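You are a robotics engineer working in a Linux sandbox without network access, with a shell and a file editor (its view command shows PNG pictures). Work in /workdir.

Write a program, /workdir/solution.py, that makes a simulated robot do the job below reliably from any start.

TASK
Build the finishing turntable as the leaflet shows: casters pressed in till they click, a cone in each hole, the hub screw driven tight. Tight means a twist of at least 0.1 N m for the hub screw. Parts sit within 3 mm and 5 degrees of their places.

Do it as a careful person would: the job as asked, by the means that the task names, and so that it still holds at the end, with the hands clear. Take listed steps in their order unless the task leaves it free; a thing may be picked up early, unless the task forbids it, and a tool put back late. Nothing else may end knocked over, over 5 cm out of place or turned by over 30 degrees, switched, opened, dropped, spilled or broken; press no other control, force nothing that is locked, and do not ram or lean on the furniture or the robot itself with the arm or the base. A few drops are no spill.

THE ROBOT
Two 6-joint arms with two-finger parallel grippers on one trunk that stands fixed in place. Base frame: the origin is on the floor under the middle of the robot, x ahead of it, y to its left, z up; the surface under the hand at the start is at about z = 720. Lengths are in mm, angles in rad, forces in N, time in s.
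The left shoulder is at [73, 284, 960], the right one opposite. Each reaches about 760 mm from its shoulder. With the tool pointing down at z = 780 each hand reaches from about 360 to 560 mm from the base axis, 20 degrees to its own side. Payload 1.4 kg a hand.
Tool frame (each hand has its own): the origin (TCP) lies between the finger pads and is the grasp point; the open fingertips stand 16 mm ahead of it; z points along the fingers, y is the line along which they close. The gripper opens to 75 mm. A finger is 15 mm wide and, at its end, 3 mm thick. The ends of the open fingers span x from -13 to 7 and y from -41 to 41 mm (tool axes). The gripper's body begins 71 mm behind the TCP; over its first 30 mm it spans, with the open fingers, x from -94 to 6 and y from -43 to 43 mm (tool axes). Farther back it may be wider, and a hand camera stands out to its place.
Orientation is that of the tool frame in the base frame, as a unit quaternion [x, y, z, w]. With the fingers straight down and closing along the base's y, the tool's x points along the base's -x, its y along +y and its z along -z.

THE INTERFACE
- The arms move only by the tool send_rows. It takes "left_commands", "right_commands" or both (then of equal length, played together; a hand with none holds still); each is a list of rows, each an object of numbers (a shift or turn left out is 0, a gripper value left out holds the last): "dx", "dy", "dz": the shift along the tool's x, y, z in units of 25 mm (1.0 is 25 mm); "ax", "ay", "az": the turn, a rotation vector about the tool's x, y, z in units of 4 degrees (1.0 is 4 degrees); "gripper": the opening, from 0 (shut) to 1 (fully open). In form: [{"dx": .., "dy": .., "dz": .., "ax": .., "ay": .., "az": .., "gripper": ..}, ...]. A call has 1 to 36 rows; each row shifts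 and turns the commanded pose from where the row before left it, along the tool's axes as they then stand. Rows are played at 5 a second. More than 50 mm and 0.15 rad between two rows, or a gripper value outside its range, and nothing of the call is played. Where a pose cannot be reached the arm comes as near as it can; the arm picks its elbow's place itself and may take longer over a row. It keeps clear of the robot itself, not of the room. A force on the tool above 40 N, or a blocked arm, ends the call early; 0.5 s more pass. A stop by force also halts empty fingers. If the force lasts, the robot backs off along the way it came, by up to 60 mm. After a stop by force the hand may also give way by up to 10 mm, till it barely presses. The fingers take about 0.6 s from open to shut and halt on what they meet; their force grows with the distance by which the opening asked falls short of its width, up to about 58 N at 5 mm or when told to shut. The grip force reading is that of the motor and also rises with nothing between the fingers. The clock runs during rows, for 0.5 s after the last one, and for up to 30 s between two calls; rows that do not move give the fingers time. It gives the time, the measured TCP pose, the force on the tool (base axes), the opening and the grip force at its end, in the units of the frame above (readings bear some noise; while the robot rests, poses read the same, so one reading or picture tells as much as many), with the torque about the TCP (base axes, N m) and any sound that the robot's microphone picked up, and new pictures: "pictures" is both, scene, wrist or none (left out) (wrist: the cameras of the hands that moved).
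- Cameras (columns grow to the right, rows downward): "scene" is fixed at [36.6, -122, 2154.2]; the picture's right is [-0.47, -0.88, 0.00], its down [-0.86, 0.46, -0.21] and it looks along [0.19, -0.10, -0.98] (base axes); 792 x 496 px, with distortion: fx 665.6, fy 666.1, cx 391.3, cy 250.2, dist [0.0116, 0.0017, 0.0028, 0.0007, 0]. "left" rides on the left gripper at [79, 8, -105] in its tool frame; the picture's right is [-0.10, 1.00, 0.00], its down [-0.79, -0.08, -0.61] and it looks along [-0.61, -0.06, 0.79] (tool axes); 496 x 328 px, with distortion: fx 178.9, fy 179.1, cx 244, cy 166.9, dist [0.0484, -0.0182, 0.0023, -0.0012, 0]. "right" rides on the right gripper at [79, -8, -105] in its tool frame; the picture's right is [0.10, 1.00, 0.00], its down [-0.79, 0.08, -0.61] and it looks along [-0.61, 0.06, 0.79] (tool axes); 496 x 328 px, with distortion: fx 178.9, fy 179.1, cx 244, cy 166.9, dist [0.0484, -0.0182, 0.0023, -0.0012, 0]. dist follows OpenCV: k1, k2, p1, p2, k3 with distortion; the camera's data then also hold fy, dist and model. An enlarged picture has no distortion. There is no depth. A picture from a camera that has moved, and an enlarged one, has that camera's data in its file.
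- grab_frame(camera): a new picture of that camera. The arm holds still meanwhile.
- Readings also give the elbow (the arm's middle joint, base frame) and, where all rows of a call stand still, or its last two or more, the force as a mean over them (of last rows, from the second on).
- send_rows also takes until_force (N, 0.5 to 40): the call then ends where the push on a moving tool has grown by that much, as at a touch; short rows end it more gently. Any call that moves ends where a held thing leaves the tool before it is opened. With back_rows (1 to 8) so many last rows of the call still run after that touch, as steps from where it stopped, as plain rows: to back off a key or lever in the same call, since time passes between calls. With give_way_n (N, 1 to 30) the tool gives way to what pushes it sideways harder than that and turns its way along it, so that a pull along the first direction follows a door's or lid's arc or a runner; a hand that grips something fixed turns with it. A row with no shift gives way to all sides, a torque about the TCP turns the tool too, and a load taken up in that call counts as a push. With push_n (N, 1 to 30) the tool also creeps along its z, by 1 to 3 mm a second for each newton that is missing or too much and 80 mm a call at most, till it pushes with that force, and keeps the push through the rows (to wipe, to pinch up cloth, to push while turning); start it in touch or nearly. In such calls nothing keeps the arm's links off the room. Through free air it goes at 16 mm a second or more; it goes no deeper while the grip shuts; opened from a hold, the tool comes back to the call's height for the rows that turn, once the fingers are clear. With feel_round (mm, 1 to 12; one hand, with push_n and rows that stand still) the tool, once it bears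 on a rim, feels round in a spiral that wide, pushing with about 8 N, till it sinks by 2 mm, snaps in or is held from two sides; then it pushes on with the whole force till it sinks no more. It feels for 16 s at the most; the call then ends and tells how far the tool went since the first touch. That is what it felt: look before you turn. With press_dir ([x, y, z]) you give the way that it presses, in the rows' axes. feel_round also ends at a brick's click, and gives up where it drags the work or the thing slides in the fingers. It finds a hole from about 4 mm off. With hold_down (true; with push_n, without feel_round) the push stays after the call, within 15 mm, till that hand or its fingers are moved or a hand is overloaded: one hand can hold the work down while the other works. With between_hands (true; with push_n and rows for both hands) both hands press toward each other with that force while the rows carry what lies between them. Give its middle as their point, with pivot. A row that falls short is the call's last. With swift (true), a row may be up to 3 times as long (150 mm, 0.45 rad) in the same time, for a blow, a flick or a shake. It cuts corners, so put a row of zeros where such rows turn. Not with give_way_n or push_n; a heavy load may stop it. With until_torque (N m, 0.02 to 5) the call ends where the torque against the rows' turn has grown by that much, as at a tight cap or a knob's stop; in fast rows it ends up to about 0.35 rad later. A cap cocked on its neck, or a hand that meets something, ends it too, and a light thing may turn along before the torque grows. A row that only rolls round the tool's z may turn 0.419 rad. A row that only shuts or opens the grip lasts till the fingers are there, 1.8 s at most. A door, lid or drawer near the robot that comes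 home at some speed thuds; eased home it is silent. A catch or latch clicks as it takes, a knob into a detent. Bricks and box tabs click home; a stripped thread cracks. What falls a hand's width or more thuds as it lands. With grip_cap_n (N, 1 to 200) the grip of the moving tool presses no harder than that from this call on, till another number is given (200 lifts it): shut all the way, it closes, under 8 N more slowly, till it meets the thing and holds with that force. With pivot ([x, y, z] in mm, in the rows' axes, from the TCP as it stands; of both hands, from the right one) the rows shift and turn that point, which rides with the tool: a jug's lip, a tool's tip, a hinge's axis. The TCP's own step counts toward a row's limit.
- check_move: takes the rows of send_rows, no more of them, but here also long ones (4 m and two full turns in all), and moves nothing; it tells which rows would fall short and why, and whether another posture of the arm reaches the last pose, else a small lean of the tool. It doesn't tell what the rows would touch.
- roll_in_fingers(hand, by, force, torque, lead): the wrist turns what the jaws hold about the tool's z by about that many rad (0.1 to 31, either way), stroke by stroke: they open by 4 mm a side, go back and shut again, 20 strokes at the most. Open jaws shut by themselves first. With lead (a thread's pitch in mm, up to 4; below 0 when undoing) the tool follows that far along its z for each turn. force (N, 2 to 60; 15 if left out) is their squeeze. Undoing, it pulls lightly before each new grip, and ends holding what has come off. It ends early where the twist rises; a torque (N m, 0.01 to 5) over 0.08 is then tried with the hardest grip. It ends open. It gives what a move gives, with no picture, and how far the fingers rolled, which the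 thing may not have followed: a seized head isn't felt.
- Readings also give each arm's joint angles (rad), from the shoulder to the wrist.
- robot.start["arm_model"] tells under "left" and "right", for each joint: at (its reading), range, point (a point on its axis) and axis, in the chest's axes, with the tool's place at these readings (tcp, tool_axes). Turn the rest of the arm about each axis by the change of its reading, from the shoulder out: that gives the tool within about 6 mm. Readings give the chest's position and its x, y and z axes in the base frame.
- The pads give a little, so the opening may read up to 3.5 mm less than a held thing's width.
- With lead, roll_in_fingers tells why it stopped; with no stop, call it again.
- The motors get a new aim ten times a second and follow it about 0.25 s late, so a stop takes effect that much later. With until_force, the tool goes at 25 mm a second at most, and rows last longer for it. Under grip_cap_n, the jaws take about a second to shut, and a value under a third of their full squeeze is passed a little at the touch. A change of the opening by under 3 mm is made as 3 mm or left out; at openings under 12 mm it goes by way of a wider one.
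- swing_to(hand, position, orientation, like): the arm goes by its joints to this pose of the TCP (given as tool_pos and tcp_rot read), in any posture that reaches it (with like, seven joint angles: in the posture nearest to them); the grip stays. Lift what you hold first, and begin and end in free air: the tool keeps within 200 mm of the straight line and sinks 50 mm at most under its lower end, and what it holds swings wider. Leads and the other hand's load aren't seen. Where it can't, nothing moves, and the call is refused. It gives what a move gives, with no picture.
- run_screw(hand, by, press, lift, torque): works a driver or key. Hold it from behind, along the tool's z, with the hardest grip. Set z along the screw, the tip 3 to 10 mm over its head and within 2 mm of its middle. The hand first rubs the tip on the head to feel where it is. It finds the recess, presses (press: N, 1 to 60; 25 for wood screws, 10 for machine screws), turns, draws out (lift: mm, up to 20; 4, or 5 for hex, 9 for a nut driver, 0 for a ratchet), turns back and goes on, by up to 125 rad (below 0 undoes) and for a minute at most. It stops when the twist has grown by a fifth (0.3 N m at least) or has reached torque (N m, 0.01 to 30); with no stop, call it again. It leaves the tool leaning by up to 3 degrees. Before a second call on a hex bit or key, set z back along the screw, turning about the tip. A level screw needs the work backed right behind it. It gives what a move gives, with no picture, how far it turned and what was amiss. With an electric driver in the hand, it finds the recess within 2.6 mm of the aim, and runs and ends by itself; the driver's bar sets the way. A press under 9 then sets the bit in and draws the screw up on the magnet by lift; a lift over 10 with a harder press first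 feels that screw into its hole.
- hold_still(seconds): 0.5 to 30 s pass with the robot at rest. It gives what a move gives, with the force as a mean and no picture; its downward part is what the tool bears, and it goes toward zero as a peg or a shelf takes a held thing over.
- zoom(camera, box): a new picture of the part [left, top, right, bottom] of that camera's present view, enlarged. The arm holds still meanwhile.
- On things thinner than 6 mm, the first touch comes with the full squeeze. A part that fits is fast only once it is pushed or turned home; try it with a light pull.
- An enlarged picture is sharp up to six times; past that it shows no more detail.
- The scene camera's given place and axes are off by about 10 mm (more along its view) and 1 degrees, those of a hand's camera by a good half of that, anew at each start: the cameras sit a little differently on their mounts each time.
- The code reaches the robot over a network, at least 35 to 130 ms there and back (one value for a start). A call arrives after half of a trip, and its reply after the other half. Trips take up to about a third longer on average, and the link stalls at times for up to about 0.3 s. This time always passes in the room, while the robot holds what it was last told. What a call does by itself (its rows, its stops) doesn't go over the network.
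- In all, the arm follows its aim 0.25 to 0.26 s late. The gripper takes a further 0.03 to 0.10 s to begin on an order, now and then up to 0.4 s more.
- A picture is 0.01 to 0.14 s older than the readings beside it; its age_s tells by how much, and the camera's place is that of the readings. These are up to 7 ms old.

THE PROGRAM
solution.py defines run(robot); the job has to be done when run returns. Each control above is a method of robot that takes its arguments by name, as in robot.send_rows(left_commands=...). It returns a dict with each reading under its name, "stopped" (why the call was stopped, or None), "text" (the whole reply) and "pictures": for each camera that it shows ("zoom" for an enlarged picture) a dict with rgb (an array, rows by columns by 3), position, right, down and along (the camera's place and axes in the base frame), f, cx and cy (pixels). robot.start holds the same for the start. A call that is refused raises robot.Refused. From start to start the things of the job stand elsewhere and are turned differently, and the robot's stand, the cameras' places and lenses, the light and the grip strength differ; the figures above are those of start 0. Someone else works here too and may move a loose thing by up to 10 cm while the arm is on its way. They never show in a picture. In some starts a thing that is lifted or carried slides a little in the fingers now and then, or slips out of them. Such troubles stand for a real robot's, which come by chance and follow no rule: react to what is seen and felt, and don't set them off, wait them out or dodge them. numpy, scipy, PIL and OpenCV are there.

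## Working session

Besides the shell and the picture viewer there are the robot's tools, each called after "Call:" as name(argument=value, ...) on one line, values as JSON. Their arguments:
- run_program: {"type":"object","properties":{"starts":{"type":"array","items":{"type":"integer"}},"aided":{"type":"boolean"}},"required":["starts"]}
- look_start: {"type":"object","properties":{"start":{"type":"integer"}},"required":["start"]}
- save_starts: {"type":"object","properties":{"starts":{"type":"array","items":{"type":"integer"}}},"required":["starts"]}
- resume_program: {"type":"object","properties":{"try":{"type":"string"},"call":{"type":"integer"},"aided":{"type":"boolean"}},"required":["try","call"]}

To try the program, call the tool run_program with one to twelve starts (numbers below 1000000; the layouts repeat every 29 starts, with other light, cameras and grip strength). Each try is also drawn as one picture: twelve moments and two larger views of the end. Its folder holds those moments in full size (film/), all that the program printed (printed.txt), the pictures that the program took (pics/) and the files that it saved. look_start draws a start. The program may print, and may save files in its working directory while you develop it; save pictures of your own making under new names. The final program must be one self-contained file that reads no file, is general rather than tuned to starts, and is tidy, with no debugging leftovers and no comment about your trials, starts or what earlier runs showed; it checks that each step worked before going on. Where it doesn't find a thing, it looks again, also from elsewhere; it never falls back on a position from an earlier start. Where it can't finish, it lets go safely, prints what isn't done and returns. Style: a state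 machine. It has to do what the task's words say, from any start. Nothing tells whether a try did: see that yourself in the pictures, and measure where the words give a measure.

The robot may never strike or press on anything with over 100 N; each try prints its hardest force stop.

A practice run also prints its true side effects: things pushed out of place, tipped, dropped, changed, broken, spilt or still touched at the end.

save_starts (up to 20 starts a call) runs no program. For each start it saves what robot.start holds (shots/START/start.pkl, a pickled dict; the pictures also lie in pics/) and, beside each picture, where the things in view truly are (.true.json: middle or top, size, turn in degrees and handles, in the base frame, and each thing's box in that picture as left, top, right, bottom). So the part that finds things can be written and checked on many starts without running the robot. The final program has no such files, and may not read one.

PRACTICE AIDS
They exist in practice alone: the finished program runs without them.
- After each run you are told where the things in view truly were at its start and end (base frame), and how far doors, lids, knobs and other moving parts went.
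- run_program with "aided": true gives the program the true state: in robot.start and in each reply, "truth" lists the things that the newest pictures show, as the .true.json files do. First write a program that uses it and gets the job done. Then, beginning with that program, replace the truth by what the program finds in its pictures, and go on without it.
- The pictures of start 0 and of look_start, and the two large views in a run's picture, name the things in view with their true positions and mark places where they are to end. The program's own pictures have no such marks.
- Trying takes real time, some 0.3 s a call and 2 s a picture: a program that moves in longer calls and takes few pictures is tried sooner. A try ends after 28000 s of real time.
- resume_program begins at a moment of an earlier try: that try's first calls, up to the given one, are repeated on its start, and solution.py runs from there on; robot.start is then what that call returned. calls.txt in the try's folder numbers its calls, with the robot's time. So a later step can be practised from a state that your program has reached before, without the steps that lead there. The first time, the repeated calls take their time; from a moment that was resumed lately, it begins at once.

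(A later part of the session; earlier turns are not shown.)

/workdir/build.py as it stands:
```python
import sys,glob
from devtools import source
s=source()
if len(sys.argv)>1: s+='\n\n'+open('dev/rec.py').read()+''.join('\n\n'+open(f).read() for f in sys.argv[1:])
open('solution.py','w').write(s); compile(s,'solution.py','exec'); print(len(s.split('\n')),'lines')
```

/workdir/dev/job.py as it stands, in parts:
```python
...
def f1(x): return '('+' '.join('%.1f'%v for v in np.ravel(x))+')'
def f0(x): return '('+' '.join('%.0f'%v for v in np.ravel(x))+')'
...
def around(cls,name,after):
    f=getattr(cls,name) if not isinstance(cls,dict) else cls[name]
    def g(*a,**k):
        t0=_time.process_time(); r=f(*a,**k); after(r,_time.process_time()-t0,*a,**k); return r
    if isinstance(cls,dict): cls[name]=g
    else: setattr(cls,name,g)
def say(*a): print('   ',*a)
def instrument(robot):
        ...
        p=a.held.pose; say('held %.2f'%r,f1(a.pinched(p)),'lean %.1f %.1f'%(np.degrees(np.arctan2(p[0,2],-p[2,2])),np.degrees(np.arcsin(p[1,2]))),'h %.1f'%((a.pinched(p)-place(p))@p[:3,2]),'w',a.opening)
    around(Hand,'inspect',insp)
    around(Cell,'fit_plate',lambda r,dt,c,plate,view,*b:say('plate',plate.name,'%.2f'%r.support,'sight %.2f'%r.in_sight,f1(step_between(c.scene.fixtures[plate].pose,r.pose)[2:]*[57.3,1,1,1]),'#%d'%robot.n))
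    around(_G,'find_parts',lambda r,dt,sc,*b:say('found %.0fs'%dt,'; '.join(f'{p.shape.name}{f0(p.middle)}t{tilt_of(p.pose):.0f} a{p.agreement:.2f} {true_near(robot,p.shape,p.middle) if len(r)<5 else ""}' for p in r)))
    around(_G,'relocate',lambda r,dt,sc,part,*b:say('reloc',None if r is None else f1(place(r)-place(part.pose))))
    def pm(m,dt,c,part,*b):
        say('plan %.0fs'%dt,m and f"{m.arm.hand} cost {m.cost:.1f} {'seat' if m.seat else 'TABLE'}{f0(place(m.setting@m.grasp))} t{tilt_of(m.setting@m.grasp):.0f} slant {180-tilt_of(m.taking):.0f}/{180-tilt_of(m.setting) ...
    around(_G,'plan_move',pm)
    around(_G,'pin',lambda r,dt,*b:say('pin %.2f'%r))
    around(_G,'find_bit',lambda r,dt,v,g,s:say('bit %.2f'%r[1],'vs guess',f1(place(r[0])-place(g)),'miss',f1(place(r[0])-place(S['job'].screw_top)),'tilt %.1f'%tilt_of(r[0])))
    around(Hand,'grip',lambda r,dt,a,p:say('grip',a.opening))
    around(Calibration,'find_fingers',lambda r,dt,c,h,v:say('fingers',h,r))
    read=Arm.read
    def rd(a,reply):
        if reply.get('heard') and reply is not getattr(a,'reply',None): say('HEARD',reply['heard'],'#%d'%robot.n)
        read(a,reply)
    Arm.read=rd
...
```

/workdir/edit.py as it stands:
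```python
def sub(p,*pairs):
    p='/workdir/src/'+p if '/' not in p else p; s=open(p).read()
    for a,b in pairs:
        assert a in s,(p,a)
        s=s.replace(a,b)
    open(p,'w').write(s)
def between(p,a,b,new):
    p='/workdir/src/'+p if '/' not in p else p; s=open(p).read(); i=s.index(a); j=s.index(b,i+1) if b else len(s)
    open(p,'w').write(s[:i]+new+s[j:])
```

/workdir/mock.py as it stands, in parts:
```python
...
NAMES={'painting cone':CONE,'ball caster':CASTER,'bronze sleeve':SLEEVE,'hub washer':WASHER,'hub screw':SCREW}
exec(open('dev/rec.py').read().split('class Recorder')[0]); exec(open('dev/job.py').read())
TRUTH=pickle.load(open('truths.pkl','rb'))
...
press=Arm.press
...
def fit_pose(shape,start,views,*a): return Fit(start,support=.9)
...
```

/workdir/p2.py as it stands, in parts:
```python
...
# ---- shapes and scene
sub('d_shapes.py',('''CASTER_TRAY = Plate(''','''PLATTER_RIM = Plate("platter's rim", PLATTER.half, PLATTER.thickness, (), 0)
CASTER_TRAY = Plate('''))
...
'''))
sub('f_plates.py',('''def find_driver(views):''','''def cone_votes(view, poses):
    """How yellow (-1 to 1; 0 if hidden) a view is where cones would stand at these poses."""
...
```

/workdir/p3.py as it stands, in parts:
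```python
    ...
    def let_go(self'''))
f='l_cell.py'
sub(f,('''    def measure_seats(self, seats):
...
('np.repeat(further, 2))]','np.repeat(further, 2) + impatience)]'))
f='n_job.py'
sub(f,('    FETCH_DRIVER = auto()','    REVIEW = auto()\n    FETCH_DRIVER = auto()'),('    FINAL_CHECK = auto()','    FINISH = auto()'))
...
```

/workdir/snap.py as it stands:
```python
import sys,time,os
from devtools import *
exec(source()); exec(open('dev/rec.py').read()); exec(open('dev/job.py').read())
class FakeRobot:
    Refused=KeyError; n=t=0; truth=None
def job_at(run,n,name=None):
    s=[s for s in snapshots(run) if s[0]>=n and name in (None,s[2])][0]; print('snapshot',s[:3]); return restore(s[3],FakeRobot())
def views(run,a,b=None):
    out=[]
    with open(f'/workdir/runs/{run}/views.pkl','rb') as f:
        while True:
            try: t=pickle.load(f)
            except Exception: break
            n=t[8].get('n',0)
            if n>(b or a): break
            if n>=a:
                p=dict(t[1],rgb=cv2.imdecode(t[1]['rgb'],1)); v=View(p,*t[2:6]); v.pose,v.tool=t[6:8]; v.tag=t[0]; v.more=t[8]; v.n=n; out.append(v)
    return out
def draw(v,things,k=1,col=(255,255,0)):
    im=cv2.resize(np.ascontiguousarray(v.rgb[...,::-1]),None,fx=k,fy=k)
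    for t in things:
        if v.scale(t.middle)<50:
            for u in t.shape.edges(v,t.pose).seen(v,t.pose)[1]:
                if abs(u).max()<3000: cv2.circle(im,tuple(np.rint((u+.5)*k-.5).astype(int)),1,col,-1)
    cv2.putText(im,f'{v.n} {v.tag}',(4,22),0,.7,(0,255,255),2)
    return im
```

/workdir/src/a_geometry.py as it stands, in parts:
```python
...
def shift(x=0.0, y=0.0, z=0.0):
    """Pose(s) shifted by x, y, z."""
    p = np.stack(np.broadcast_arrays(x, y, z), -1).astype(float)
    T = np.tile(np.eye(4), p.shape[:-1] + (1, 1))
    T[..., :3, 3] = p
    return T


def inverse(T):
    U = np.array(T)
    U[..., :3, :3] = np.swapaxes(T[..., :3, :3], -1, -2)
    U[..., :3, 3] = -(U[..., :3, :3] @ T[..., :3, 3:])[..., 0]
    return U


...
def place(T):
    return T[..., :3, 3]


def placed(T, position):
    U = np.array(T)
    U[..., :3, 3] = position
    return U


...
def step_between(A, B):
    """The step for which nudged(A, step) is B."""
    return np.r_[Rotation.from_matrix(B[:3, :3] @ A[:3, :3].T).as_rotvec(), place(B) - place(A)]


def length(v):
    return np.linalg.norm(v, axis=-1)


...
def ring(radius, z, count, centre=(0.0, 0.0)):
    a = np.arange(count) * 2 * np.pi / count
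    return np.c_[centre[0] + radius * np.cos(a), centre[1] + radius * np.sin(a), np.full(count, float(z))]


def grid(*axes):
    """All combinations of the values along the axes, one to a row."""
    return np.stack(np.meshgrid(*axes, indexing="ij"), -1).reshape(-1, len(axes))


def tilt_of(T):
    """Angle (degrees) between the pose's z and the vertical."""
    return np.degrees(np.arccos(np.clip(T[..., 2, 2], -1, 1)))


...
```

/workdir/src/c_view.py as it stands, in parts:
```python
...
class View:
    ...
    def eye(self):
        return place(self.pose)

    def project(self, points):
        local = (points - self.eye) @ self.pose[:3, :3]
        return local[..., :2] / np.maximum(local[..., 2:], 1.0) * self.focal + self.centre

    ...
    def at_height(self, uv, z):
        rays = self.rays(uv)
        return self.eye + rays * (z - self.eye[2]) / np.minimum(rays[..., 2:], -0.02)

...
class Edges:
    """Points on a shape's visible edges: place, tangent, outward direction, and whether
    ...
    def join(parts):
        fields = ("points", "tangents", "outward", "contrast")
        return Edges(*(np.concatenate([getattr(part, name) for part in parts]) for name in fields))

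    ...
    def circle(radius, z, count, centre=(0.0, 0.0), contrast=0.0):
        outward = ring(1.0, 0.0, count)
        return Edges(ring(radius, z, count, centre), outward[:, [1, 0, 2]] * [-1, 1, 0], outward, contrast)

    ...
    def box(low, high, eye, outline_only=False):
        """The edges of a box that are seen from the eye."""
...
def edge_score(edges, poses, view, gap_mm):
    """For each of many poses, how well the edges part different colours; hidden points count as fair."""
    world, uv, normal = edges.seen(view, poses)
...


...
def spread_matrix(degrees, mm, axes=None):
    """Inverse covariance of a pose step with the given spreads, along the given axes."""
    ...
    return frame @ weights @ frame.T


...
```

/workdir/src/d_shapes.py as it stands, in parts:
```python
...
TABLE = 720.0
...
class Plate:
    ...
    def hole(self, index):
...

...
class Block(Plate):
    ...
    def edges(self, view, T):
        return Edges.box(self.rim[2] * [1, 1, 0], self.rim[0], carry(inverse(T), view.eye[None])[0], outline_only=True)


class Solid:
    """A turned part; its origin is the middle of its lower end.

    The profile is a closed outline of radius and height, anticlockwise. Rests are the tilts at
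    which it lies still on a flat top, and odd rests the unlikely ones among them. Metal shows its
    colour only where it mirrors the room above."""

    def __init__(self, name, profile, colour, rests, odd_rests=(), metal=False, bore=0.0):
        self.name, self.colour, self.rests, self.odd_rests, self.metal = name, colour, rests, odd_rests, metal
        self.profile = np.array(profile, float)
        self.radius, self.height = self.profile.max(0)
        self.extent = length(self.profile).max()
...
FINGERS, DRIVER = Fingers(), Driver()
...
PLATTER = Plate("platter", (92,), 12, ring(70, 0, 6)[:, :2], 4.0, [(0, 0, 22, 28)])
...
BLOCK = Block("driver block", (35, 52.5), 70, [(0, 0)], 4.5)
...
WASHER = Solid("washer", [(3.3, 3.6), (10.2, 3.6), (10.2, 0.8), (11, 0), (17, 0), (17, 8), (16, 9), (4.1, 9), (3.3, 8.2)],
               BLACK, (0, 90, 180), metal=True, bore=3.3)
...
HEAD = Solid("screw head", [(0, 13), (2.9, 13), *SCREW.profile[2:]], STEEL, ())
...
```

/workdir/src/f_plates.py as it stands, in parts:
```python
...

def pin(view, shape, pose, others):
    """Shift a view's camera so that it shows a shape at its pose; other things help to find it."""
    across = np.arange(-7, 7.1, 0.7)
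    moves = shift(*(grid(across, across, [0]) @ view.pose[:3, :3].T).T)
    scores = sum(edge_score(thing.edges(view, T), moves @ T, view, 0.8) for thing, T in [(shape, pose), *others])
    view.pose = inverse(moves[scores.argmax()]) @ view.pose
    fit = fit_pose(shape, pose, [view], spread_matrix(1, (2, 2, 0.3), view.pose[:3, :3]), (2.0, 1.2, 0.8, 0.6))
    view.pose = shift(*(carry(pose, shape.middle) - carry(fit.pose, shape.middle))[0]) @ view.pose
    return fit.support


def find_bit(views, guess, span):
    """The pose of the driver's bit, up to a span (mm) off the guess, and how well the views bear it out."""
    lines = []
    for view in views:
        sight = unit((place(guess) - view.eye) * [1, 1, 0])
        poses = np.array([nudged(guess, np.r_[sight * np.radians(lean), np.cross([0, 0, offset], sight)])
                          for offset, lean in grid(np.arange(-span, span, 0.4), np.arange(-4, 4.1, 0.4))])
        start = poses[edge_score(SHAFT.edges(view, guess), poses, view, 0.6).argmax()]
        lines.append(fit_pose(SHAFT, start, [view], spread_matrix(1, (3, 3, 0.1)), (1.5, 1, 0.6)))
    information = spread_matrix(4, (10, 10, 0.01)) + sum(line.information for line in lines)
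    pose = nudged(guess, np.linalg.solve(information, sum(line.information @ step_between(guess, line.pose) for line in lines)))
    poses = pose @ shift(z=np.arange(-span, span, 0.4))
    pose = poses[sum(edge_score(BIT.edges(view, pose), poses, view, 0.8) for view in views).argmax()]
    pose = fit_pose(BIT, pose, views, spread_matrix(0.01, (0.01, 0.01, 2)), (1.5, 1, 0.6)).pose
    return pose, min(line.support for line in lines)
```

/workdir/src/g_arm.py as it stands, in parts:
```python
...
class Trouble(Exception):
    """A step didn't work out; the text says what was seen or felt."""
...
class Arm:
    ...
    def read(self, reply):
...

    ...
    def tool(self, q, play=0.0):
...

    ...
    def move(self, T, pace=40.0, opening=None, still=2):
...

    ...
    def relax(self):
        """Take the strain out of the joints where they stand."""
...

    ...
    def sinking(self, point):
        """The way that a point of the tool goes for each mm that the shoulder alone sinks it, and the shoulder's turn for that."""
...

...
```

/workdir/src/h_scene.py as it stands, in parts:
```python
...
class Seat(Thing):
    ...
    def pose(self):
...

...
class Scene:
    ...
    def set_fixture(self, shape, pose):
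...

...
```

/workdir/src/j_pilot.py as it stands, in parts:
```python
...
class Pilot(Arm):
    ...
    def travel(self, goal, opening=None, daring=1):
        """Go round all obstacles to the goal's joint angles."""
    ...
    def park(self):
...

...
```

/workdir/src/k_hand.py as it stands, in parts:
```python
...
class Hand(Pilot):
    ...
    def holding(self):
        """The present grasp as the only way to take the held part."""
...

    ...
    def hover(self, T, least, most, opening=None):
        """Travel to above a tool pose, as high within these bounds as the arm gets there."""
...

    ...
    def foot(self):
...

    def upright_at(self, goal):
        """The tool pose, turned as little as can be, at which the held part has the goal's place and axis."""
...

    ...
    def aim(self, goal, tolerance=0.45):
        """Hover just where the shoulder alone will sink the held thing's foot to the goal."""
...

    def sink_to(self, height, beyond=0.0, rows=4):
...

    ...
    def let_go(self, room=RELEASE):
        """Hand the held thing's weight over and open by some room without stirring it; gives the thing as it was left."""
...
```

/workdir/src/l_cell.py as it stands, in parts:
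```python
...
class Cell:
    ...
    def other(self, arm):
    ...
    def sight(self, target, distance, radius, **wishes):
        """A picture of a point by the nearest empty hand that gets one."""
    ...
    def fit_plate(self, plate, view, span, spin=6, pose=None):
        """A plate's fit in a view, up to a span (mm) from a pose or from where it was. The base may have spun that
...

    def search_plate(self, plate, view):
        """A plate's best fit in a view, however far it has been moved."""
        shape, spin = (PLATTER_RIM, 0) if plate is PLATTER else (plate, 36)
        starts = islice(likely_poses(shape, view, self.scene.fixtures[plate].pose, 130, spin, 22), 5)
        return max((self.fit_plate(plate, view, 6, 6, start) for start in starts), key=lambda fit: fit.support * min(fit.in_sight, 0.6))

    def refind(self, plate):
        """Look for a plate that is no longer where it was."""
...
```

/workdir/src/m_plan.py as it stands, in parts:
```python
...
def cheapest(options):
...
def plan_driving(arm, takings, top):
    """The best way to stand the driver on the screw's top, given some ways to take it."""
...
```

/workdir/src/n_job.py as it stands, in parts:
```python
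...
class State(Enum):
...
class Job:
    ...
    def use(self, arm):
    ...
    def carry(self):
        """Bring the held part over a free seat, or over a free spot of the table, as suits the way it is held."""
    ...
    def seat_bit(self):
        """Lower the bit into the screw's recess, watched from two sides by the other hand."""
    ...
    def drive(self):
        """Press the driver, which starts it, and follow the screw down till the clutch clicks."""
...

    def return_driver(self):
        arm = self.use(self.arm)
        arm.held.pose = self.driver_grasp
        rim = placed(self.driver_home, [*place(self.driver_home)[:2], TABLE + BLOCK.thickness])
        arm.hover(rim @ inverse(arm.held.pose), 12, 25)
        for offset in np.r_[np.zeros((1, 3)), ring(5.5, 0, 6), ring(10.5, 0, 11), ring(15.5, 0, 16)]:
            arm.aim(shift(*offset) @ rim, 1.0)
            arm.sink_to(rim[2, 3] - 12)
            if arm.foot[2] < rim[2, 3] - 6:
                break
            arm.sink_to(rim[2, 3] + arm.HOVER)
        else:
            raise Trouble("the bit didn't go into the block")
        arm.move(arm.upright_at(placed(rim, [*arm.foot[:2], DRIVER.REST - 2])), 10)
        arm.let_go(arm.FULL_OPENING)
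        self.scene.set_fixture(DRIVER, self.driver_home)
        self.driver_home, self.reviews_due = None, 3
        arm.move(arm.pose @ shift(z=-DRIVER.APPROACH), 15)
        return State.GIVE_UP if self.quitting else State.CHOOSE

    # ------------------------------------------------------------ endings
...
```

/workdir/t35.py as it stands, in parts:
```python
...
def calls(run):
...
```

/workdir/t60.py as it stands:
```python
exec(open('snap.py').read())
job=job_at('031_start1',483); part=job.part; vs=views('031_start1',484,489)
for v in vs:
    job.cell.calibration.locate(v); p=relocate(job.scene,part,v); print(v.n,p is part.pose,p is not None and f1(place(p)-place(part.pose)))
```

```bash
cd /workdir && sed -i "s/job_at('031_start1',483)/job_at('031_start1',483,'EXAMINE')/" t60.py && python t60.py; for s in 4 17 15 22; do grep -n "FETCH_DRIVER\|RETURN_DRIVER\|SEAT_BIT\|DRIVE " runs/031_start$s/out.txt | cut -c1-100 | head -14; echo; done; sed -n '/^def fit_pose/,/^def edge_score/p' src/c_view.py
```

```text
snapshot (483, 795.2, 'EXAMINE')
486 False (0.5 -0.7 0.8)
489 False (0.6 -0.1 0.6)
728:#1222 1758s cpu175 FETCH_DRIVER  0
730:FETCH_DRIVER: the fingers shut to 54.7 mm on the driver
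733:#1234 1779s cpu176 FETCH_DRIVER  0
734:FETCH_DRIVER: the driver wasn't in front of the hand
737:#1242 1795s cpu178 FETCH_DRIVER  0
740:#1253 1813s cpu178 SEAT_BIT  0
834:#1491 2262s cpu197 DRIVE  0
836:#1505 2290s cpu197 RETURN_DRIVER  0
871:RETURN_DRIVER: the bit didn't go into the block

529:#846 1380s cpu178 FETCH_DRIVER  0
532:#856 1401s cpu178 SEAT_BIT  0
544:#879 1445s cpu181 DRIVE  0
547:#896 1481s cpu181 RETURN_DRIVER  0
582:RETURN_DRIVER: the bit didn't go into the block
584:#1103 1817s cpu183 RETURN_DRIVER  0

464:#788 1376s cpu140 FETCH_DRIVER  0
467:#797 1400s cpu140 SEAT_BIT  0
479:#824 1467s cpu143 DRIVE  0
481:#839 1498s cpu143 RETURN_DRIVER  0

614:#989 1605s cpu139 FETCH_DRIVER  0
617:#1002 1633s cpu140 SEAT_BIT  0
618:SEAT_BIT: the right arm was stopped: stopped in row 13 (right hand): the arm was blocked; the co
620:#1006 1640s cpu140 SEAT_BIT  0
711:#1208 2081s cpu158 DRIVE  0
715:#1228 2119s cpu158 RETURN_DRIVER  0

def fit_pose(shape, start, views, prior, reaches=(3.0, 2.0, 1.2, 0.8), anchor=None):
    """Fit a shape's edges in the views, searching as far as the reaches (mm) in turn.
    The prior is an inverse covariance about the anchor pose (or the start)."""
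    T, anchor = start, start if anchor is None else anchor
    for reach_mm in reaches:
        rows, gaps, weights, widths, shares = [], [], [], [], []
        for view in views:
            edges = shape.edges(view, T)
            world, uv, normal = edges.seen(view, T)
            keep = view.open_at(uv)
            shares.append(keep.mean())
            if keep.sum() < 5:
                continue
            world, uv, normal = world[keep], uv[keep], normal[keep]
            scale = view.scale(world)
            reach = float(np.clip(reach_mm * np.median(scale), 1.5, 30))
            gap, strength = find_edges(view, uv, normal, edges.contrast[keep], reach)
            lateral = np.c_[normal, -(normal * (uv - view.centre)).sum(1) / view.focal]
            push = lateral @ view.pose[:3, :3].T * scale[:, None]
            noise = np.hypot(0.5, 0.15 * scale)
            rows.append(np.c_[np.cross(world - place(T), push), push] / noise[:, None])
            gaps.append(gap / noise)
            weights.append(np.tanh(strength / 0.07) ** 2)
            widths.append(np.maximum(0.35 * reach / noise, 1.0))
        if not rows:
            return Fit(T)
        J, gap, weight, width = (np.concatenate(v) for v in (rows, gaps, weights, widths))
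        step, pull = np.zeros(6), step_between(T, anchor)
        for slack in (2.0, 1.4, 1.0, 1.0):
            trust = 0.3 * weight / (1 + ((gap - J @ step) / (width * slack)) ** 2) ** 2
            information = J.T @ (J * trust[:, None])
            step = np.linalg.solve(information + prior, J.T @ (trust * gap) + prior @ pull)
        T = nudged(T, step)
    support = float(np.mean(weight * np.exp(-0.5 * ((gap - J @ step) / 1.3) ** 2)))
    return Fit(T, information, max(shares), len(gap) / len(rows), support)
```

```bash
cd /workdir && cat t35.py | head -20; cat > t61.py <<'EOF'
exec(open('snap.py').read())
from t35 import calls
for run,n in (('031_start17',896),('031_start4',1505),('031_start15',839),('031_start22',1228)):
    job=job_at(run,n,'RETURN_DRIVER'); arm=job.arm; G=job.driver_grasp; home=job.driver_home
    d=step_between(arm.pose@G,arm.pose@arm.held.pose); print(run,arm.hand,'home',f0(place(home)),'t%.1f'%tilt_of(home),'block',f0(job.scene.fixtures[BLOCK].middle),'seen-grasp',f1(np.degrees(d[:3])),f1(d[3:]))
    P=[(m,place(arm.tool(np.delete(c[2][arm.hand+'_joint angles'],2))@G),c[2][arm.hand+'_contact_force']) for m,c in calls(run) if m>n and arm.hand+'_joint angles' in c[2]]
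    print(' '.join(f0(b[1]-[*place(home)[:2],790]) for a,b,c in zip(P,P[1:],P[2:]) if b[1][2]<a[1][2]-2 and b[1][2]<=c[1][2]+0.01)[:900])
EOF
python t61.py; ls runs/031_start17/film | tail -3; tail -12 runs/031_start17/out.txt | cut -c1-140
```

```text
import pickle,sys,re,numpy as np
np.set_printoptions(precision=1,suppress=True,linewidth=200)
def calls(run):
    n=0
    with open(f'/workdir/runs/{run}/log.pkl','rb') as f:
        pickle.load(f)
        while True:
            try: c=pickle.load(f)
            except Exception: return
            if isinstance(c[2],dict): n+=1; c[2].pop('pictures',None); yield n,c
if __name__=='__main__':
  for spec in sys.argv[1:]:
    run,a,b,name=spec.split(':'); run=open('batch').read().strip()+'_start'+run if '_' not in run else run; a,b=int(a),int(b)
    text=open(f'runs/{run}/out.txt').read(); pecks={int(n):float(d) for d,n in re.findall(r'peck depth (\S+) #(\d+)',text) if a<=int(n)<=b}
    C=dict(calls(run)); print(run); rows=[]
    for n,d in pecks.items():
        m=next(k for k in range(n+1,n+40) if C[k][0]=='zoom'); hand=C[n][1]; hand='left' if 'left_commands' in hand else 'right'
        p=np.array(C[n][1].get('x',C[n][2][hand+'_tool_pos'])); T=[t for t in C[m][2]['truth'] if name in t['name']]
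        t=min(T,key=lambda t:np.linalg.norm(np.array(t['centre'])-p)); B=[t for t in C[m][2]['truth'] if ('platter' if name in('cone','washer','screw') else 'base') in t['name']]
        print('  #%d d%.1f'%(n,d),t['centre'],'t',t['tilt'],B and (B[0]['centre'],B[0]['yaw']),'F',np.array(C[n][2][hand+'_contact_force']))
snapshot (896, 1481.1, 'RETURN_DRIVER')
031_start17 right home (601 -508 726) t0.8 block (602 -507 755) seen-grasp (0.9 0.4 -0.0) (3.2 2.2 1.8)
(1 0 3) (5 1 6) (6 0 2) (-6 2 -4) (-6 -0 -5) (-3 -7 1) (3 -5 2) (13 1 2) (8 7 4) (9 7 2) (7 9 10) (6 9 8) (5 11 2) (-3 9 1) (-7 6 2) (-10 2 2) (-13 -6 6) (-9 -5 3) (-6 -11 2) (0 -14 2) (3 -9 6) (5 -9 2) (7 -3 3) (11 -5 2) (13 2 3) (18 0 2) (15 7 7) (16 8 1) (11 12 7) (11 12 2) (5 17 6) (8 16 2) (-3 14 6) (1 12 2) (-2 11 6) (-10 11 5) (-17 4 6) (-13 3 5) (-18 -3 6) (-14 -1 4) (-17 -8 6) (-12 -9 5) (-10 -11 5) (-7 -17 6) (-2 -17 5) (1 -20 6) (5 -11 6) (12 -10 5) (17 -6 5) (-3 -0 -59)
snapshot (1505, 2289.8, 'RETURN_DRIVER')
031_start4 right home (646 -306 725) t1.1 block (646 -305 755) seen-grasp (-0.2 -1.3 0.1) (7.9 0.4 4.0)
(1 -3 -2) (6 -2 -2) (8 6 -2) (-7 7 -2) (-10 6 -1) (-3 -1 -2) (-3 -8 -2) (3 -4 -2) (21 0 -1) (12 6 -1) (2 12 -1) (0 12 5) (2 12 -1) (-8 10 -3) (-10 2 -2) (-8 -4 2) (-5 -2 -0) (-8 -10 -2) (-3 -11 2) (-2 -7 -2) (4 -10 -2) (8 -3 7) (8 -6 -0) (8 -3 -2) (15 -0 -3) (15 10 7) (14 9 -2) (7 11 -2) (6 18 -2) (-1 17 -2) (-6 17 1) (-7 17 -2) (-9 14 5) (-11 13 -3) (-13 2 3) (-16 4 -2) (-14 5 7) (-16 1 -1) (-16 -7 -3) (-11 -14 -2) (-6 -13 -2) (-0 -15 -2) (7 -14 -2) (11 -10 -3) (14 -4 -3)
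snapshot (839, 1497.9, 'RETURN_DRIVER')
031_start15 right home (596 -101 729) t1.8 block (600 -101 755) seen-grasp (-0.9 -0.2 0.0) (7.5 4.8 1.5)
(-1 0 -4) (4 2 -3) (3 6 -3) (-5 6 -3)
snapshot (1228, 2119.4, 'RETURN_DRIVER')
031_start22 right home (598 -113 727) t1.2 block (598 -111 755) seen-grasp (-0.2 0.1 0.9) (-1.3 4.4 -0.1)
(5 3 -1) (5 3 -1) (3 6 -0) (-1 8 -1) (-3 -1 -7)
09_1387s.png
10_1622s.png
11_1850s.png
#1115 1842s cpu185 FINISH  0
The turntable is built.
END t 1850 calls 1116 cpu 185 mem 280
END wall 48 min
END painting cone (422 -374 782)t0 (387 -258 782)t0 (371 -326 782)t0 (453 -237 782)t0 (504 -285 782)t0 (488 -353 782)t0
END ball caster (383 -339 743)t0 (493 -272 743)t0 (494 -336 743)t0 (440 -369 743)t0 (436 -241 743)t0 (382 -275 743)t0
END bronze sleeve (437 -305 764)t0
END hub washer (437 -305 788)t0
END hub screw 
END turntable platter (438 -306 769)t0
END turntable base (438 -305 753)t0
END []
```

```bash
cd /workdir && cat > e1.py <<'EOF'
from edit import *
sub('d_shapes.py',('''        return Edges.box(self.rim[2] * [1, 1, 0], self.rim[0], carry(inverse(T), view.eye[None])[0], outline_only=True)
''','''        return Edges.box(self.rim[2] * [1, 1, 0], self.rim[0], carry(inverse(T), view.eye[None])[0], outline_only=True)


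class Hole:
    """The dark mouth of a hole; its origin is in the middle."""

    middle = np.zeros((1, 3))

    def __init__(self, radius):
        self.rim = Edges.circle(radius, 0, 40, contrast=1)

    def edges(self, view, T):
        return self.rim
'''))
between('f_plates.py','def pin(','def find_bit','''def pin(view, shape, pose, others, span=7.0):
    """Shift a view's camera by up to a span (mm) so that it shows a shape at its pose; other things help to find it."""
    across = np.linspace(-span, span, 21)
    moves = shift(*(grid(across, across, [0]) @ view.pose[:3, :3].T).T)
    scores = sum(edge_score(thing.edges(view, T), moves @ T, view, span / 9) for thing, T in [(shape, pose), *others])
    view.pose = inverse(moves[scores.argmax()]) @ view.pose
    fit = fit_pose(shape, pose, [view], spread_matrix(1, (2, 2, 0.3), view.pose[:3, :3]), (2.0, 1.2, 0.8, 0.6))
    view.pose = shift(*(carry(pose, shape.middle) - carry(fit.pose, shape.middle))[0]) @ view.pose
    return fit.support


''')
sub('l_cell.py',('''    def search_plate(self, plate, view):''','''    def relate_bit(self, arm, mouth):
        """Correct the held driver's pose by how the other hand sees its bit stand beside the mouth of the block's hole."""
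        block, own = self.scene.fixtures[BLOCK], arm.pose @ arm.held.pose
        try:
            view = self.sight(place(mouth) + [0, 0, 15], 220, 95, slant=50, skip=[block])
        except NoWay:
            return
        top, pose = placed(mouth, [*place(mouth)[:2], TABLE + BLOCK.thickness]), placed(block.pose, [*place(mouth)[:2], TABLE])
        pin(view, BLOCK, pose, [], 24)
        if pin(view, Hole(BLOCK.hole_radius), top, [(BLOCK, pose)], 4) > 0.3:
            tip, support = find_bit([view], placed(own, [*place(own)[:2], top[2, 3]]), 16)
            change = (view.at_height(view.project(place(tip)), top[2, 3]) - place(own)) * [1, 1, 0]
            if support > 0.35 and length(change) < 25:
                arm.held.pose = inverse(arm.pose) @ shift(*change) @ own

    def search_plate(self, plate, view):'''))
between('n_job.py','    def return_driver(self):','        arm.let_go(arm.FULL_OPENING)\n        self.scene.set_fixture(DRIVER','''    def return_driver(self):
        """Feel for the block's hole with the bit, first by sight and then in ever wider rings, and lower the driver into it."""
        arm, touches = self.use(self.arm), []
        arm.held.pose = self.driver_grasp
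        mouth = placed(self.driver_home, [*place(self.driver_home)[:2], TABLE + BLOCK.thickness])
        arm.hover(mouth @ inverse(arm.held.pose), 12, 25)
        for offset in np.r_[np.zeros((4, 3)), ring(5, 0, 6), ring(10, 0, 11), ring(15, 0, 16)]:
            arm.aim(shift(*offset) @ mouth, 1.0)
            arm.sink_to(mouth[2, 3] - 14)
            if arm.foot[2] < (np.median(touches) - 4 if touches else mouth[2, 3] - 8):
                break
            touches.append(arm.foot[2])
            if len(touches) < 4:
                self.cell.relate_bit(arm, mouth)
            mouth[2, 3] = max(mouth[2, 3], touches[-1])
            arm.sink_to(mouth[2, 3] + arm.HOVER)
        else:
            raise Trouble("the bit didn't go into the block")
        arm.move(arm.upright_at(placed(mouth, [*arm.foot[:2], DRIVER.REST - 2])), 10)
''')
sub('dev/job.py',("    around(_G,'pin',","    around(Cell,'relate_bit',lambda r,dt,c,a,m:say('bit on block, miss',f1(a.foot-place(m)),'#%d'%robot.n))\n    around(_G,'pin',"))
EOF
python e1.py; sed -n '/^def placed/,/^$/p' src/a_geometry.py; sed -n '/^def edge_score/,$p' src/c_view.py; sed -n '/def circle/,/^$/p' src/c_view.py; python build.py dev/job.py && python lint.py; cat mock.py | head -40
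```

```text
def placed(T, position):
    U = np.array(T)
    U[..., :3, 3] = position
    return U

def edge_score(edges, poses, view, gap_mm):
    """For each of many poses, how well the edges part different colours; hidden points count as fair."""
    world, uv, normal = edges.seen(view, poses)
    across = normal * np.maximum(gap_mm * view.scale(world), 1.0)[..., None]
    strength = edge_strength(sample(view.smooth, uv - across), sample(view.smooth, uv + across), edges.contrast)
    return np.where(view.open_at(uv), np.tanh(strength / 0.2), 0.3).mean(-1)


class Fit:
    """A fitted pose, the information (6 x 6) that the pictures gave, the share of the shape's edge
    points that were in sight, their number to a view, and the share of them that met an edge."""

    def __init__(self, pose, information=np.zeros((6, 6)), in_sight=0.0, count=0, support=0.0):
        self.pose, self.information, self.in_sight, self.count, self.support = pose, information, in_sight, count, support


def spread_matrix(degrees, mm, axes=None):
    """Inverse covariance of a pose step with the given spreads, along the given axes."""
    weights = np.diag(1 / np.r_[np.radians(np.broadcast_to(degrees, 3)), np.broadcast_to(mm, 3)] ** 2)
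    frame = np.kron(np.eye(2), np.eye(3) if axes is None else axes)
    return frame @ weights @ frame.T


def fit_pose(shape, start, views, prior, reaches=(3.0, 2.0, 1.2, 0.8), anchor=None):
    """Fit a shape's edges in the views, searching as far as the reaches (mm) in turn.
    The prior is an inverse covariance about the anchor pose (or the start)."""
    T, anchor = start, start if anchor is None else anchor
    for reach_mm in reaches:
        rows, gaps, weights, widths, shares = [], [], [], [], []
        for view in views:
            edges = shape.edges(view, T)
            world, uv, normal = edges.seen(view, T)
            keep = view.open_at(uv)
            shares.append(keep.mean())
            if keep.sum() < 5:
                continue
            world, uv, normal = world[keep], uv[keep], normal[keep]
            scale = view.scale(world)
            reach = float(np.clip(reach_mm * np.median(scale), 1.5, 30))
            gap, strength = find_edges(view, uv, normal, edges.contrast[keep], reach)
            lateral = np.c_[normal, -(normal * (uv - view.centre)).sum(1) / view.focal]
            push = lateral @ view.pose[:3, :3].T * scale[:, None]
            noise = np.hypot(0.5, 0.15 * scale)
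            rows.append(np.c_[np.cross(world - place(T), push), push] / noise[:, None])
            gaps.append(gap / noise)
            weights.append(np.tanh(strength / 0.07) ** 2)
            widths.append(np.maximum(0.35 * reach / noise, 1.0))
        if not rows:
            return Fit(T)
        J, gap, weight, width = (np.concatenate(v) for v in (rows, gaps, weights, widths))
        step, pull = np.zeros(6), step_between(T, anchor)
        for slack in (2.0, 1.4, 1.0, 1.0):
            trust = 0.3 * weight / (1 + ((gap - J @ step) / (width * slack)) ** 2) ** 2
            information = J.T @ (J * trust[:, None])
            step = np.linalg.solve(information + prior, J.T @ (trust * gap) + prior @ pull)
        T = nudged(T, step)
    support = float(np.mean(weight * np.exp(-0.5 * ((gap - J @ step) / 1.3) ** 2)))
    return Fit(T, information, max(shares), len(gap) / len(rows), support)
    def circle(radius, z, count, centre=(0.0, 0.0), contrast=0.0):
        outward = ring(1.0, 0.0, count)
        return Edges(ring(radius, z, count, centre), outward[:, [1, 0, 2]] * [-1, 1, 0], outward, contrast)

3204 lines
unused local name genexpr
unused param view edges
unused param T edges
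unused param T hulls
unused param view edges
unused param T edges
unused param T hulls
unused param T hulls
unused param opening hulls
unused param margin hulls
unused local side hulls
unused local z hulls
unused local thickness hulls
unused param points distance
unused local spot split_moved
unused local edges likely_poses
unused local sight find_bit
unused param least find_parts
unused param T widest
unused local start __init__
unused local arms sight
unused local view look_into
unused param impatience detours
unused local desperate plan
unknown attrs ['Refused', 'send_rows', 'start', 'swing_to', 'zoom']
never used ['KIT', '__getitem__', 'check', 'choose', 'click', 'drive', 'examine', 'fetch_driver', 'finish', 'give_up', 'plan', 'recover', 'return_driver', 'search', 'seat_bit', 'set_down', 'take']
long lines 19 total 3043
"""Kinematic dry run of the state machine with perfect perception."""
import sys,time,pickle,glob,os
from devtools import *
exec(source()); np.set_printoptions(precision=1,suppress=True,linewidth=200)
NAMES={'painting cone':CONE,'ball caster':CASTER,'bronze sleeve':SLEEVE,'hub washer':WASHER,'hub screw':SCREW}
exec(open('dev/rec.py').read().split('class Recorder')[0]); exec(open('dev/job.py').read())
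TRUTH=pickle.load(open('truths.pkl','rb'))
class Robot:
    Refused=KeyError; n=0; t=0.; truth=None
def load(run):
    r=Robot(); r.start=pickle.load(open(f'runs/{run}/log.pkl','rb'))[2]; job=Job(r); c=job.cell; sc=c.scene; cal=c.calibration
    if os.path.exists(f'runs/{run}/states.pkl'):
        old=restore(next(snapshots(run))[3],r); o=old.cell
        cal.values,cal.fingers=o.calibration.values,o.calibration.fingers
        sc.crowded,sc.clutter,sc.wall,sc.littered=o.scene.crowded,o.scene.clutter,o.scene.wall,o.scene.littered
        fx=[(k,t.pose) for k,t in o.scene.fixtures.items()]; sc.loose=[Thing(t.shape,t.pose,t.agreement) for t in o.scene.loose]
    else:
        cal.values,cal.fingers,_,fx,lo,fi,sc.crowded,sc.clutter,sc.wall=pickle.load(open(f'runs/{run}/cell.pkl','rb'))
        fx=[(SHAPES[n],T) for n,T in fx]; sc.loose=[Thing(SHAPES[n],T) for n,T in lo]
    for s,T in fx: sc.set_fixture(s,T)
    for s in KIT:
        n=sum(t.shape is s for t in sc.loose)
        if n<KIT[s]:
            for t in TRUTH[int(run.split('start')[1])%29]:
                if NAMES.get(t['name']) is s and all(length(p.middle-t['centre'])>25 for p in sc.loose if p.shape is s):
                    sc.loose.append(Thing(s,sc.dropped(s,np.array([[*t['centre'][:2],t['yaw'],t['tilt']]]))[0])); print('added',s.name,t['centre'])
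    c.survey=None
    for a in c.arms.values(): a.q=a.order=a.parked.copy(); a.anchored=True; a.opening=75; a.reply={'time_s':0}
    return job
def go_to(a,order):
    strain,lag=a.strain(a.q); a.q=np.clip(a.q,order-strain-lag,order-strain+lag); a.order=order
def send(a,orders,opening=None):
    orders=np.clip(orders,JOINT_LOW,JOINT_HIGH); rows=a.rows(orders); a.robot.n+=1; a.robot.t+=.2*len(rows)+.65
    for o in orders: go_to(a,o)
    if opening is not None: a.opening=max(opening,getattr(a,'w',0))
def swing(a,q): go_to(a,q); a.anchored=True; a.robot.t+=1
def picture(a,box):
    a.robot.n+=1; a.robot.t+=.5
    v=View(dict(rgb=np.zeros((82,124,3),np.uint8),f=100,cx=62,cy=41),a.hand,a.q,a.play(a.q),a.opening); a.calibration.locate(v); return v
Arm.send,Arm.swing,Arm.picture=send,swing,picture
```

```bash
cd /workdir && cat > e1.py <<'EOF'
from edit import *
sub('n_job.py',("        arm.move(arm.upright_at(placed(mouth, [*arm.foot[:2], DRIVER.REST - 2])), 10)","        self.use(arm).move(arm.upright_at(placed(mouth, [*arm.foot[:2], DRIVER.REST - 2])), 10)"))
EOF
python e1.py; nproc; sed -n '40,200p' mock.py
```

```text
2
Arm.send,Arm.swing,Arm.picture=send,swing,picture
Arm.read=lambda a,r,read=Arm.read: read(a,r) if 'left_grip_width' in r else None
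grip=Hand.grip
def grip2(a,p): a.w=p.shape.width-1.5; grip(a,p); a.w=0
Hand.grip=grip2
press=Arm.press
def press2(a,*b): press(a,*b); a.sounds+=['snap','click']
Arm.press=press2
def fit_pose(shape,start,views,*a): return Fit(start,support=.9)
def relocate(sc,part,v): return part.pose
def cone_votes(v,p): return np.full(p.shape[:-2],.5)
def pin(*a): return .9
def find_bit(v,g,s): return g,.9
Cell.notice=lambda *a:None
Cell.fit_plate=lambda c,plate,*a:Fit(c.scene.fixtures[plate].pose,support=.9)
Seat.find=lambda s,v: np.eye(4)
Hand.touch_at=lambda a,h:None
peck=Hand.peck
def peck2(a,rim):
    a.pecks=getattr(a,'pecks',0)+1
    if a.pecks%3==1: a.sink_to(rim); return 0.
    return max(peck(a,rim),6)
Hand.peck=peck2
def snapshot(*a): pass
STOP=lambda j,s:False
if __name__=='__main__':
    run=sys.argv[1]; os.makedirs(f'runs/m{run}',exist_ok=True); sys.stdout=open(f'runs/m{run}/out.txt','w',buffering=1)
    job=load(run); os.chdir(f'runs/m{run}'); keep=lambda *a,**k:None; CAP=SOFT=999; instrument(job.robot)
    try: job.run(State.CHOOSE)
    except SystemError: pass
    print('END t %.0f calls %d cpu %.0f'%(job.robot.t,job.robot.n,time.process_time()))
```

```bash
cd /workdir && export OMP_NUM_THREADS=1 OPENBLAS_NUM_THREADS=1 && (printf '%s\n' 030_start2 030_start10 030_start11 030_start13 030_start25 031_start4 031_start12 031_start14 031_start17 031_start26 | timeout 570 xargs -P 2 -I{} python mock.py {}); for r in 030_start2 030_start10 030_start11 030_start13 030_start25 031_start4 031_start12 031_start14 031_start17 031_start26; do echo "$r: $(grep -c 'TABLE' runs/m$r/out.txt) detours; $(grep '^[A-Z_]*: \|^Not\|^The\|^END\|^no hand\|Error' runs/m$r/out.txt | cut -c1-70 | uniq -c | tr '\n' ';')"; done
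```

```text
030_start2: 2 detours;       5 SEAT_BIT: the bit didn't go into the recess;      1 Not done: the hub screw isn't tight;      1 END t 3322 calls 1269 cpu 133;
030_start10: 2 detours;       5 SEAT_BIT: the bit didn't go into the recess;      1 Not done: the hub screw isn't tight;      1 END t 3187 calls 1256 cpu 168;
030_start11: 4 detours;       5 SEAT_BIT: the bit didn't go into the recess;      1 Not done: the hub screw isn't tight;      1 END t 3474 calls 1290 cpu 121;
030_start13: 4 detours;       5 SEAT_BIT: the bit didn't go into the recess;      1 Not done: the hub screw isn't tight;      1 END t 3041 calls 1293 cpu 97;
030_start25: 4 detours;       5 SEAT_BIT: the bit didn't go into the recess;      1 Not done: the hub screw isn't tight;      1 END t 2966 calls 1282 cpu 165;
031_start4: 4 detours;       5 SEAT_BIT: the bit didn't go into the recess;      1 Not done: the hub screw isn't tight;      1 END t 3477 calls 1275 cpu 160;
031_start12: 4 detours;       1 SEAT_BIT: the bit didn't go into the recess;      1 SEAT_BIT: the left arm has no clear way;      1 SEAT_BIT: the bit didn't go into the recess;
031_start14: 2 detours;       5 SEAT_BIT: the bit didn't go into the recess;      1 Not done: the hub screw isn't tight;      1 END t 3389 calls 1265 cpu 98;
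031_start17: 6 detours; 
031_start26:  detours; grep: runs/m031_start26/out.txt: No such file or directory
grep: runs/m031_start26/out.txt: No such file or directory
```

```bash
cd /workdir && rm -rf runs/m03*; for s in 22 4; do sed -n '/SEAT_BIT/,/DRIVE /p' runs/031_start$s/out.txt | grep "bit \|steer" | awk '/bit /{printf "B%s %s %s t%s | ",$9,$10,$11,$13} /steer/{printf "s%s %s %s %s -> %s %s %s\n",$2,$3,$4,$5,$7,$8,$9}' | head -24; echo; done; for d in runs/031_start*; do echo -n "$(grep -c '^    bit ' $d/out.txt) "; done
```

```text
B(4.5 4.3 26.1) t1.2 | s5 (-1.8 -3.0 -2.3) -> (-0.6 -0.4 -1.0)
B(-0.1 3.0 8.6) t0.7 | s3 (1.5 -1.7 -2.6) -> (0.1 -0.5 -4.0)
B(2.3 0.9 8.5) t0.4 | B(-0.8 -2.7 -0.1) t1.3 | s5 (-1.4 2.7 -0.5) -> (-2.0 1.3 -0.9)
B(0.8 -0.2 6.7) t0.5 | B(-2.9 -4.4 0.4) t1.4 | s5 (2.0 4.4 -0.4) -> (0.9 -2.8 -3.5)
B(1.0 2.4 9.6) t0.8 | B(-1.2 -0.3 -0.7) t1.3 | s2 (-1.3 1.2 -0.4) -> (-0.4 -0.1 0.5)
B(0.2 0.9 6.0) t0.9 | B(-1.6 -0.8 -0.7) t1.3 | s1 (-1.4 1.5 -0.4) -> (-0.4 0.4 -0.4)
B(0.5 0.4 7.4) t0.5 | B(-2.3 -1.9 -0.2) t1.5 | s3 (1.7 1.6 1.2) -> (0.1 -0.4 -0.2)
B(0.0 0.6 7.5) t1.1 | B(-1.2 -0.5 -0.8) t1.4 | s0 (0.3 0.1 1.2) -> (0.3 0.1 1.2)
B(0.4 0.3 6.4) t0.7 | B(-1.1 -0.1 -1.1) t1.2 | s5 (-0.7 0.5 1.5) -> (-1.1 0.7 1.3)
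B(-0.2 1.8 6.1) t1.0 | s3 (1.2 -0.9 -0.1) -> (0.2 -0.0 -1.2)
B(2.2 -0.6 6.3) t0.5 | s1 (-1.2 1.5 -0.3) -> (0.0 0.3 -0.9)
B(1.5 0.1 7.8) t0.7 | B(-0.8 -0.9 -0.0) t1.3 | s5 (-0.9 1.3 0.5) -> (-0.7 1.1 0.5)
B(0.2 -0.1 5.3) t0.8 | B(-1.8 -1.3 0.3) t1.3 | s5 (-0.6 3.0 0.1) -> (-1.4 0.1 -1.2)
B(0.0 2.7 7.3) t1.1 | s4 (1.2 -1.6 -1.3) -> (-0.5 0.0 -2.4)
B(2.0 1.0 7.7) t0.8 | B(-0.6 -0.4 -2.3) t1.3 | 
B(5.5 2.0 29.4) t1.7 | s2 (-2.8 0.8 -4.4) -> (-0.2 -0.4 -2.6)
B(2.8 0.1 9.1) t0.2 | B(-4.4 -2.1 0.2) t2.3 | s5 (3.4 2.2 1.0) -> (0.6 -0.1 -0.5)
B(1.9 0.4 6.6) t1.0 | B(0.1 -6.3 -2.5) t1.7 | s5 (-1.7 -0.1 -1.1) -> (-2.0 -0.1 -2.0)
B(3.5 6.9 7.4) t0.8 | s5 (1.2 0.9 2.2) -> (-1.1 -0.3 0.0)
B(2.0 1.3 7.0) t0.3 | B(-0.7 -6.3 -2.9) t1.0 | s0 (0.2 0.5 -0.9) -> (0.2 0.5 -0.9)
B(2.3 6.4 6.5) t0.7 | s5 (-0.1 3.0 1.0) -> (-0.7 -0.3 -0.6)
B(2.6 3.0 10.4) t1.1 | s4 (-0.1 -2.1 -4.4) -> (-0.3 -0.0 -4.0)
B(3.9 -1.2 10.6) t0.3 | s5 (-1.4 2.1 -4.6) -> (0.3 -1.9 -1.3)
B(1.5 3.8 7.6) t0.9 | s5 (0.4 -3.1 -1.6) -> (-0.8 -1.1 -1.8)
B(4.8 0.6 7.9) t0.4 | s5 (-2.8 0.1 -1.9) -> (-0.0 -0.1 -0.3)
B(0.8 1.5 7.0) t0.3 | B(-2.5 0.7 -1.0) t1.4 | s1 (0.8 -0.1 -0.2) -> (0.4 0.3 0.5)
B(0.2 1.7 5.6) t0.7 | s5 (1.2 -1.2 0.4) -> (2.3 0.6 1.0)
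B(-1.5 -0.6 5.6) t0.8 | s5 (2.9 1.1 0.4) -> (0.5 -0.7 -2.4)
B(1.7 2.1 8.3) t0.5 | s2 (0.3 -1.4 -2.3) -> (-0.2 -0.5 -3.2)
B(1.5 -0.1 8.3) t0.5 | B(-0.9 -6.5 -1.9) t1.2 | s5 (-1.7 -0.2 -1.0) -> (-0.2 -0.3 -0.6)
B(3.3 8.2 8.1) t1.0 | s5 (-3.2 0.1 1.0) -> (-0.2 0.5 0.8)
B(1.9 1.0 6.9) t1.4 | B(-1.7 -0.2 -2.1) t1.3 | s1 (-0.4 1.1 0.9) -> (0.0 -0.1 0.9)
B(0.3 0.7 4.5) t1.3 | B(-1.0 -0.3 -1.9) t0.7 | 
0 3 0 3 3 0 25 0 11 25 0 
```

```bash
cd /workdir && cat > e1.py <<'EOF'
from edit import *
between('n_job.py','    def seat_bit(self):','    def drive(self):','''    def seat_bit(self):
        """Lower the bit into the screw's recess, watched from two sides by the other hand. Each miss tells how far
        the bit drifts on its way down."""
        cell, arm = self.cell, self.use(self.arm)
        self.drives += 1
        move = cheapest(plan_driving(arm, arm.holding(), place(self.screw_top)))
        if move is None or self.drives > 5:
            return State.GIVE_UP
        arm.hover(move.setting, 22, 26)
        posts = []
        for _ in range(2):
            posts.append(cell.sight(place(self.screw_top), 220, 130, slant=65, unlike=posts, apart=70, skip=[self.screw]))
        if cell.fit_plate(PLATTER, posts[-1], 8, 6).support < 0.3:
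            self.use(arm).park()
            cell.refind(PLATTER)
            return State.SEAT_BIT
        top, posts, drift, landing = self.screw_top, [view.q for view in posts], np.zeros(2), None
        for look in range(30):
            posts.reverse()
            miss = self.watch_bit(posts, 6 if look else 16) - place(top)
            if miss[2] < -1.4 and length(miss[:2]) < 2.0:
                return State.DRIVE
            if landing is None and miss[2] < 11:
                landing = (miss + arm.sinking(place(arm.held.pose))[0] * max(miss[2], 0))[:2] + drift
                if length(landing) < 1.4:
                    arm.sink_to(top[2, 3] - 4)
                    arm.relax()
                    arm.press([0, 0, -5], place(arm.held.pose), 0.8)
                    continue
            elif landing is not None:
                drift = (drift + 0.5 * (miss[:2] - landing).clip(-2, 2)).clip(-2, 2)
            if miss[2] < 2:
                arm.relax()
                arm.sink_to(top[2, 3] + arm.HOVER)
            arm.aim(shift(*-drift) @ top, 0.7)
            landing = None
        raise Trouble("the bit didn't go into the recess")

    def watch_bit(self, posts, span):
        """The place of the bit's tip, up to a span (mm) off its reckoned one, as seen from some joint angles of the other arm."""
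        arm, watcher, views = self.arm, self.cell.other(self.arm), []
        for q in posts:
            if abs(q - watcher.q).max() > 0.05:
                watcher.travel(q)
            views.append(watcher.look(place(self.screw_top) + [0, 0, 45], 75))
            if pin(views[-1], HEAD, self.screw_pose, [(WASHER, self.washer.pose)]) < 0.3:
                raise Trouble("the screw's head isn't to be seen")
        arm.read(watcher.reply)
        tip, support = find_bit(views, arm.pose @ arm.held.pose, span)
        if support < 0.35:
            raise Trouble("the driver's bit isn't to be seen")
        arm.held.pose = inverse(arm.pose) @ tip
        return place(tip)

''')
EOF
python e1.py; sed -n '/^def shift/,/^$/p' src/a_geometry.py; python build.py dev/job.py; sed -n '/    def take/,/    def carry/p' src/n_job.py | head -5; timeout 300 python mock.py 031_start26; grep '^[A-Z_]*: \|^Not\|^The\|^END\|^no hand\|Error' runs/m031_start26/out.txt | cut -c1-70 | uniq -c; rm -rf runs/m03*
```

```text
def shift(x=0.0, y=0.0, z=0.0):
    """Pose(s) shifted by x, y, z."""
    p = np.stack(np.broadcast_arrays(x, y, z), -1).astype(float)
    T = np.tile(np.eye(4), p.shape[:-1] + (1, 1))
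    T[..., :3, 3] = p
    return T

3212 lines
    def take(self):
        arm, part, move = self.use(self.move.arm), self.part, self.move
        if part.shape is not PLATTER:
            part.pose = move.taking @ move.grasp
        offset = place(move.taking @ shift(*arm.FINGERTIPS)) - part.middle
      5 SEAT_BIT: the bit didn't go into the recess
      1 Not done: the hub screw isn't tight
      1 END t 3423 calls 1273 cpu 179
```

```bash
cd /workdir && rm -rf bak/src_033 && cp -r src bak/src_033 && python build.py dev/job.py && echo 033 > batch && df -h /workdir | tail -1
```

```text
3212 lines
/dev/vda        252G   11G   71G  13% /
```

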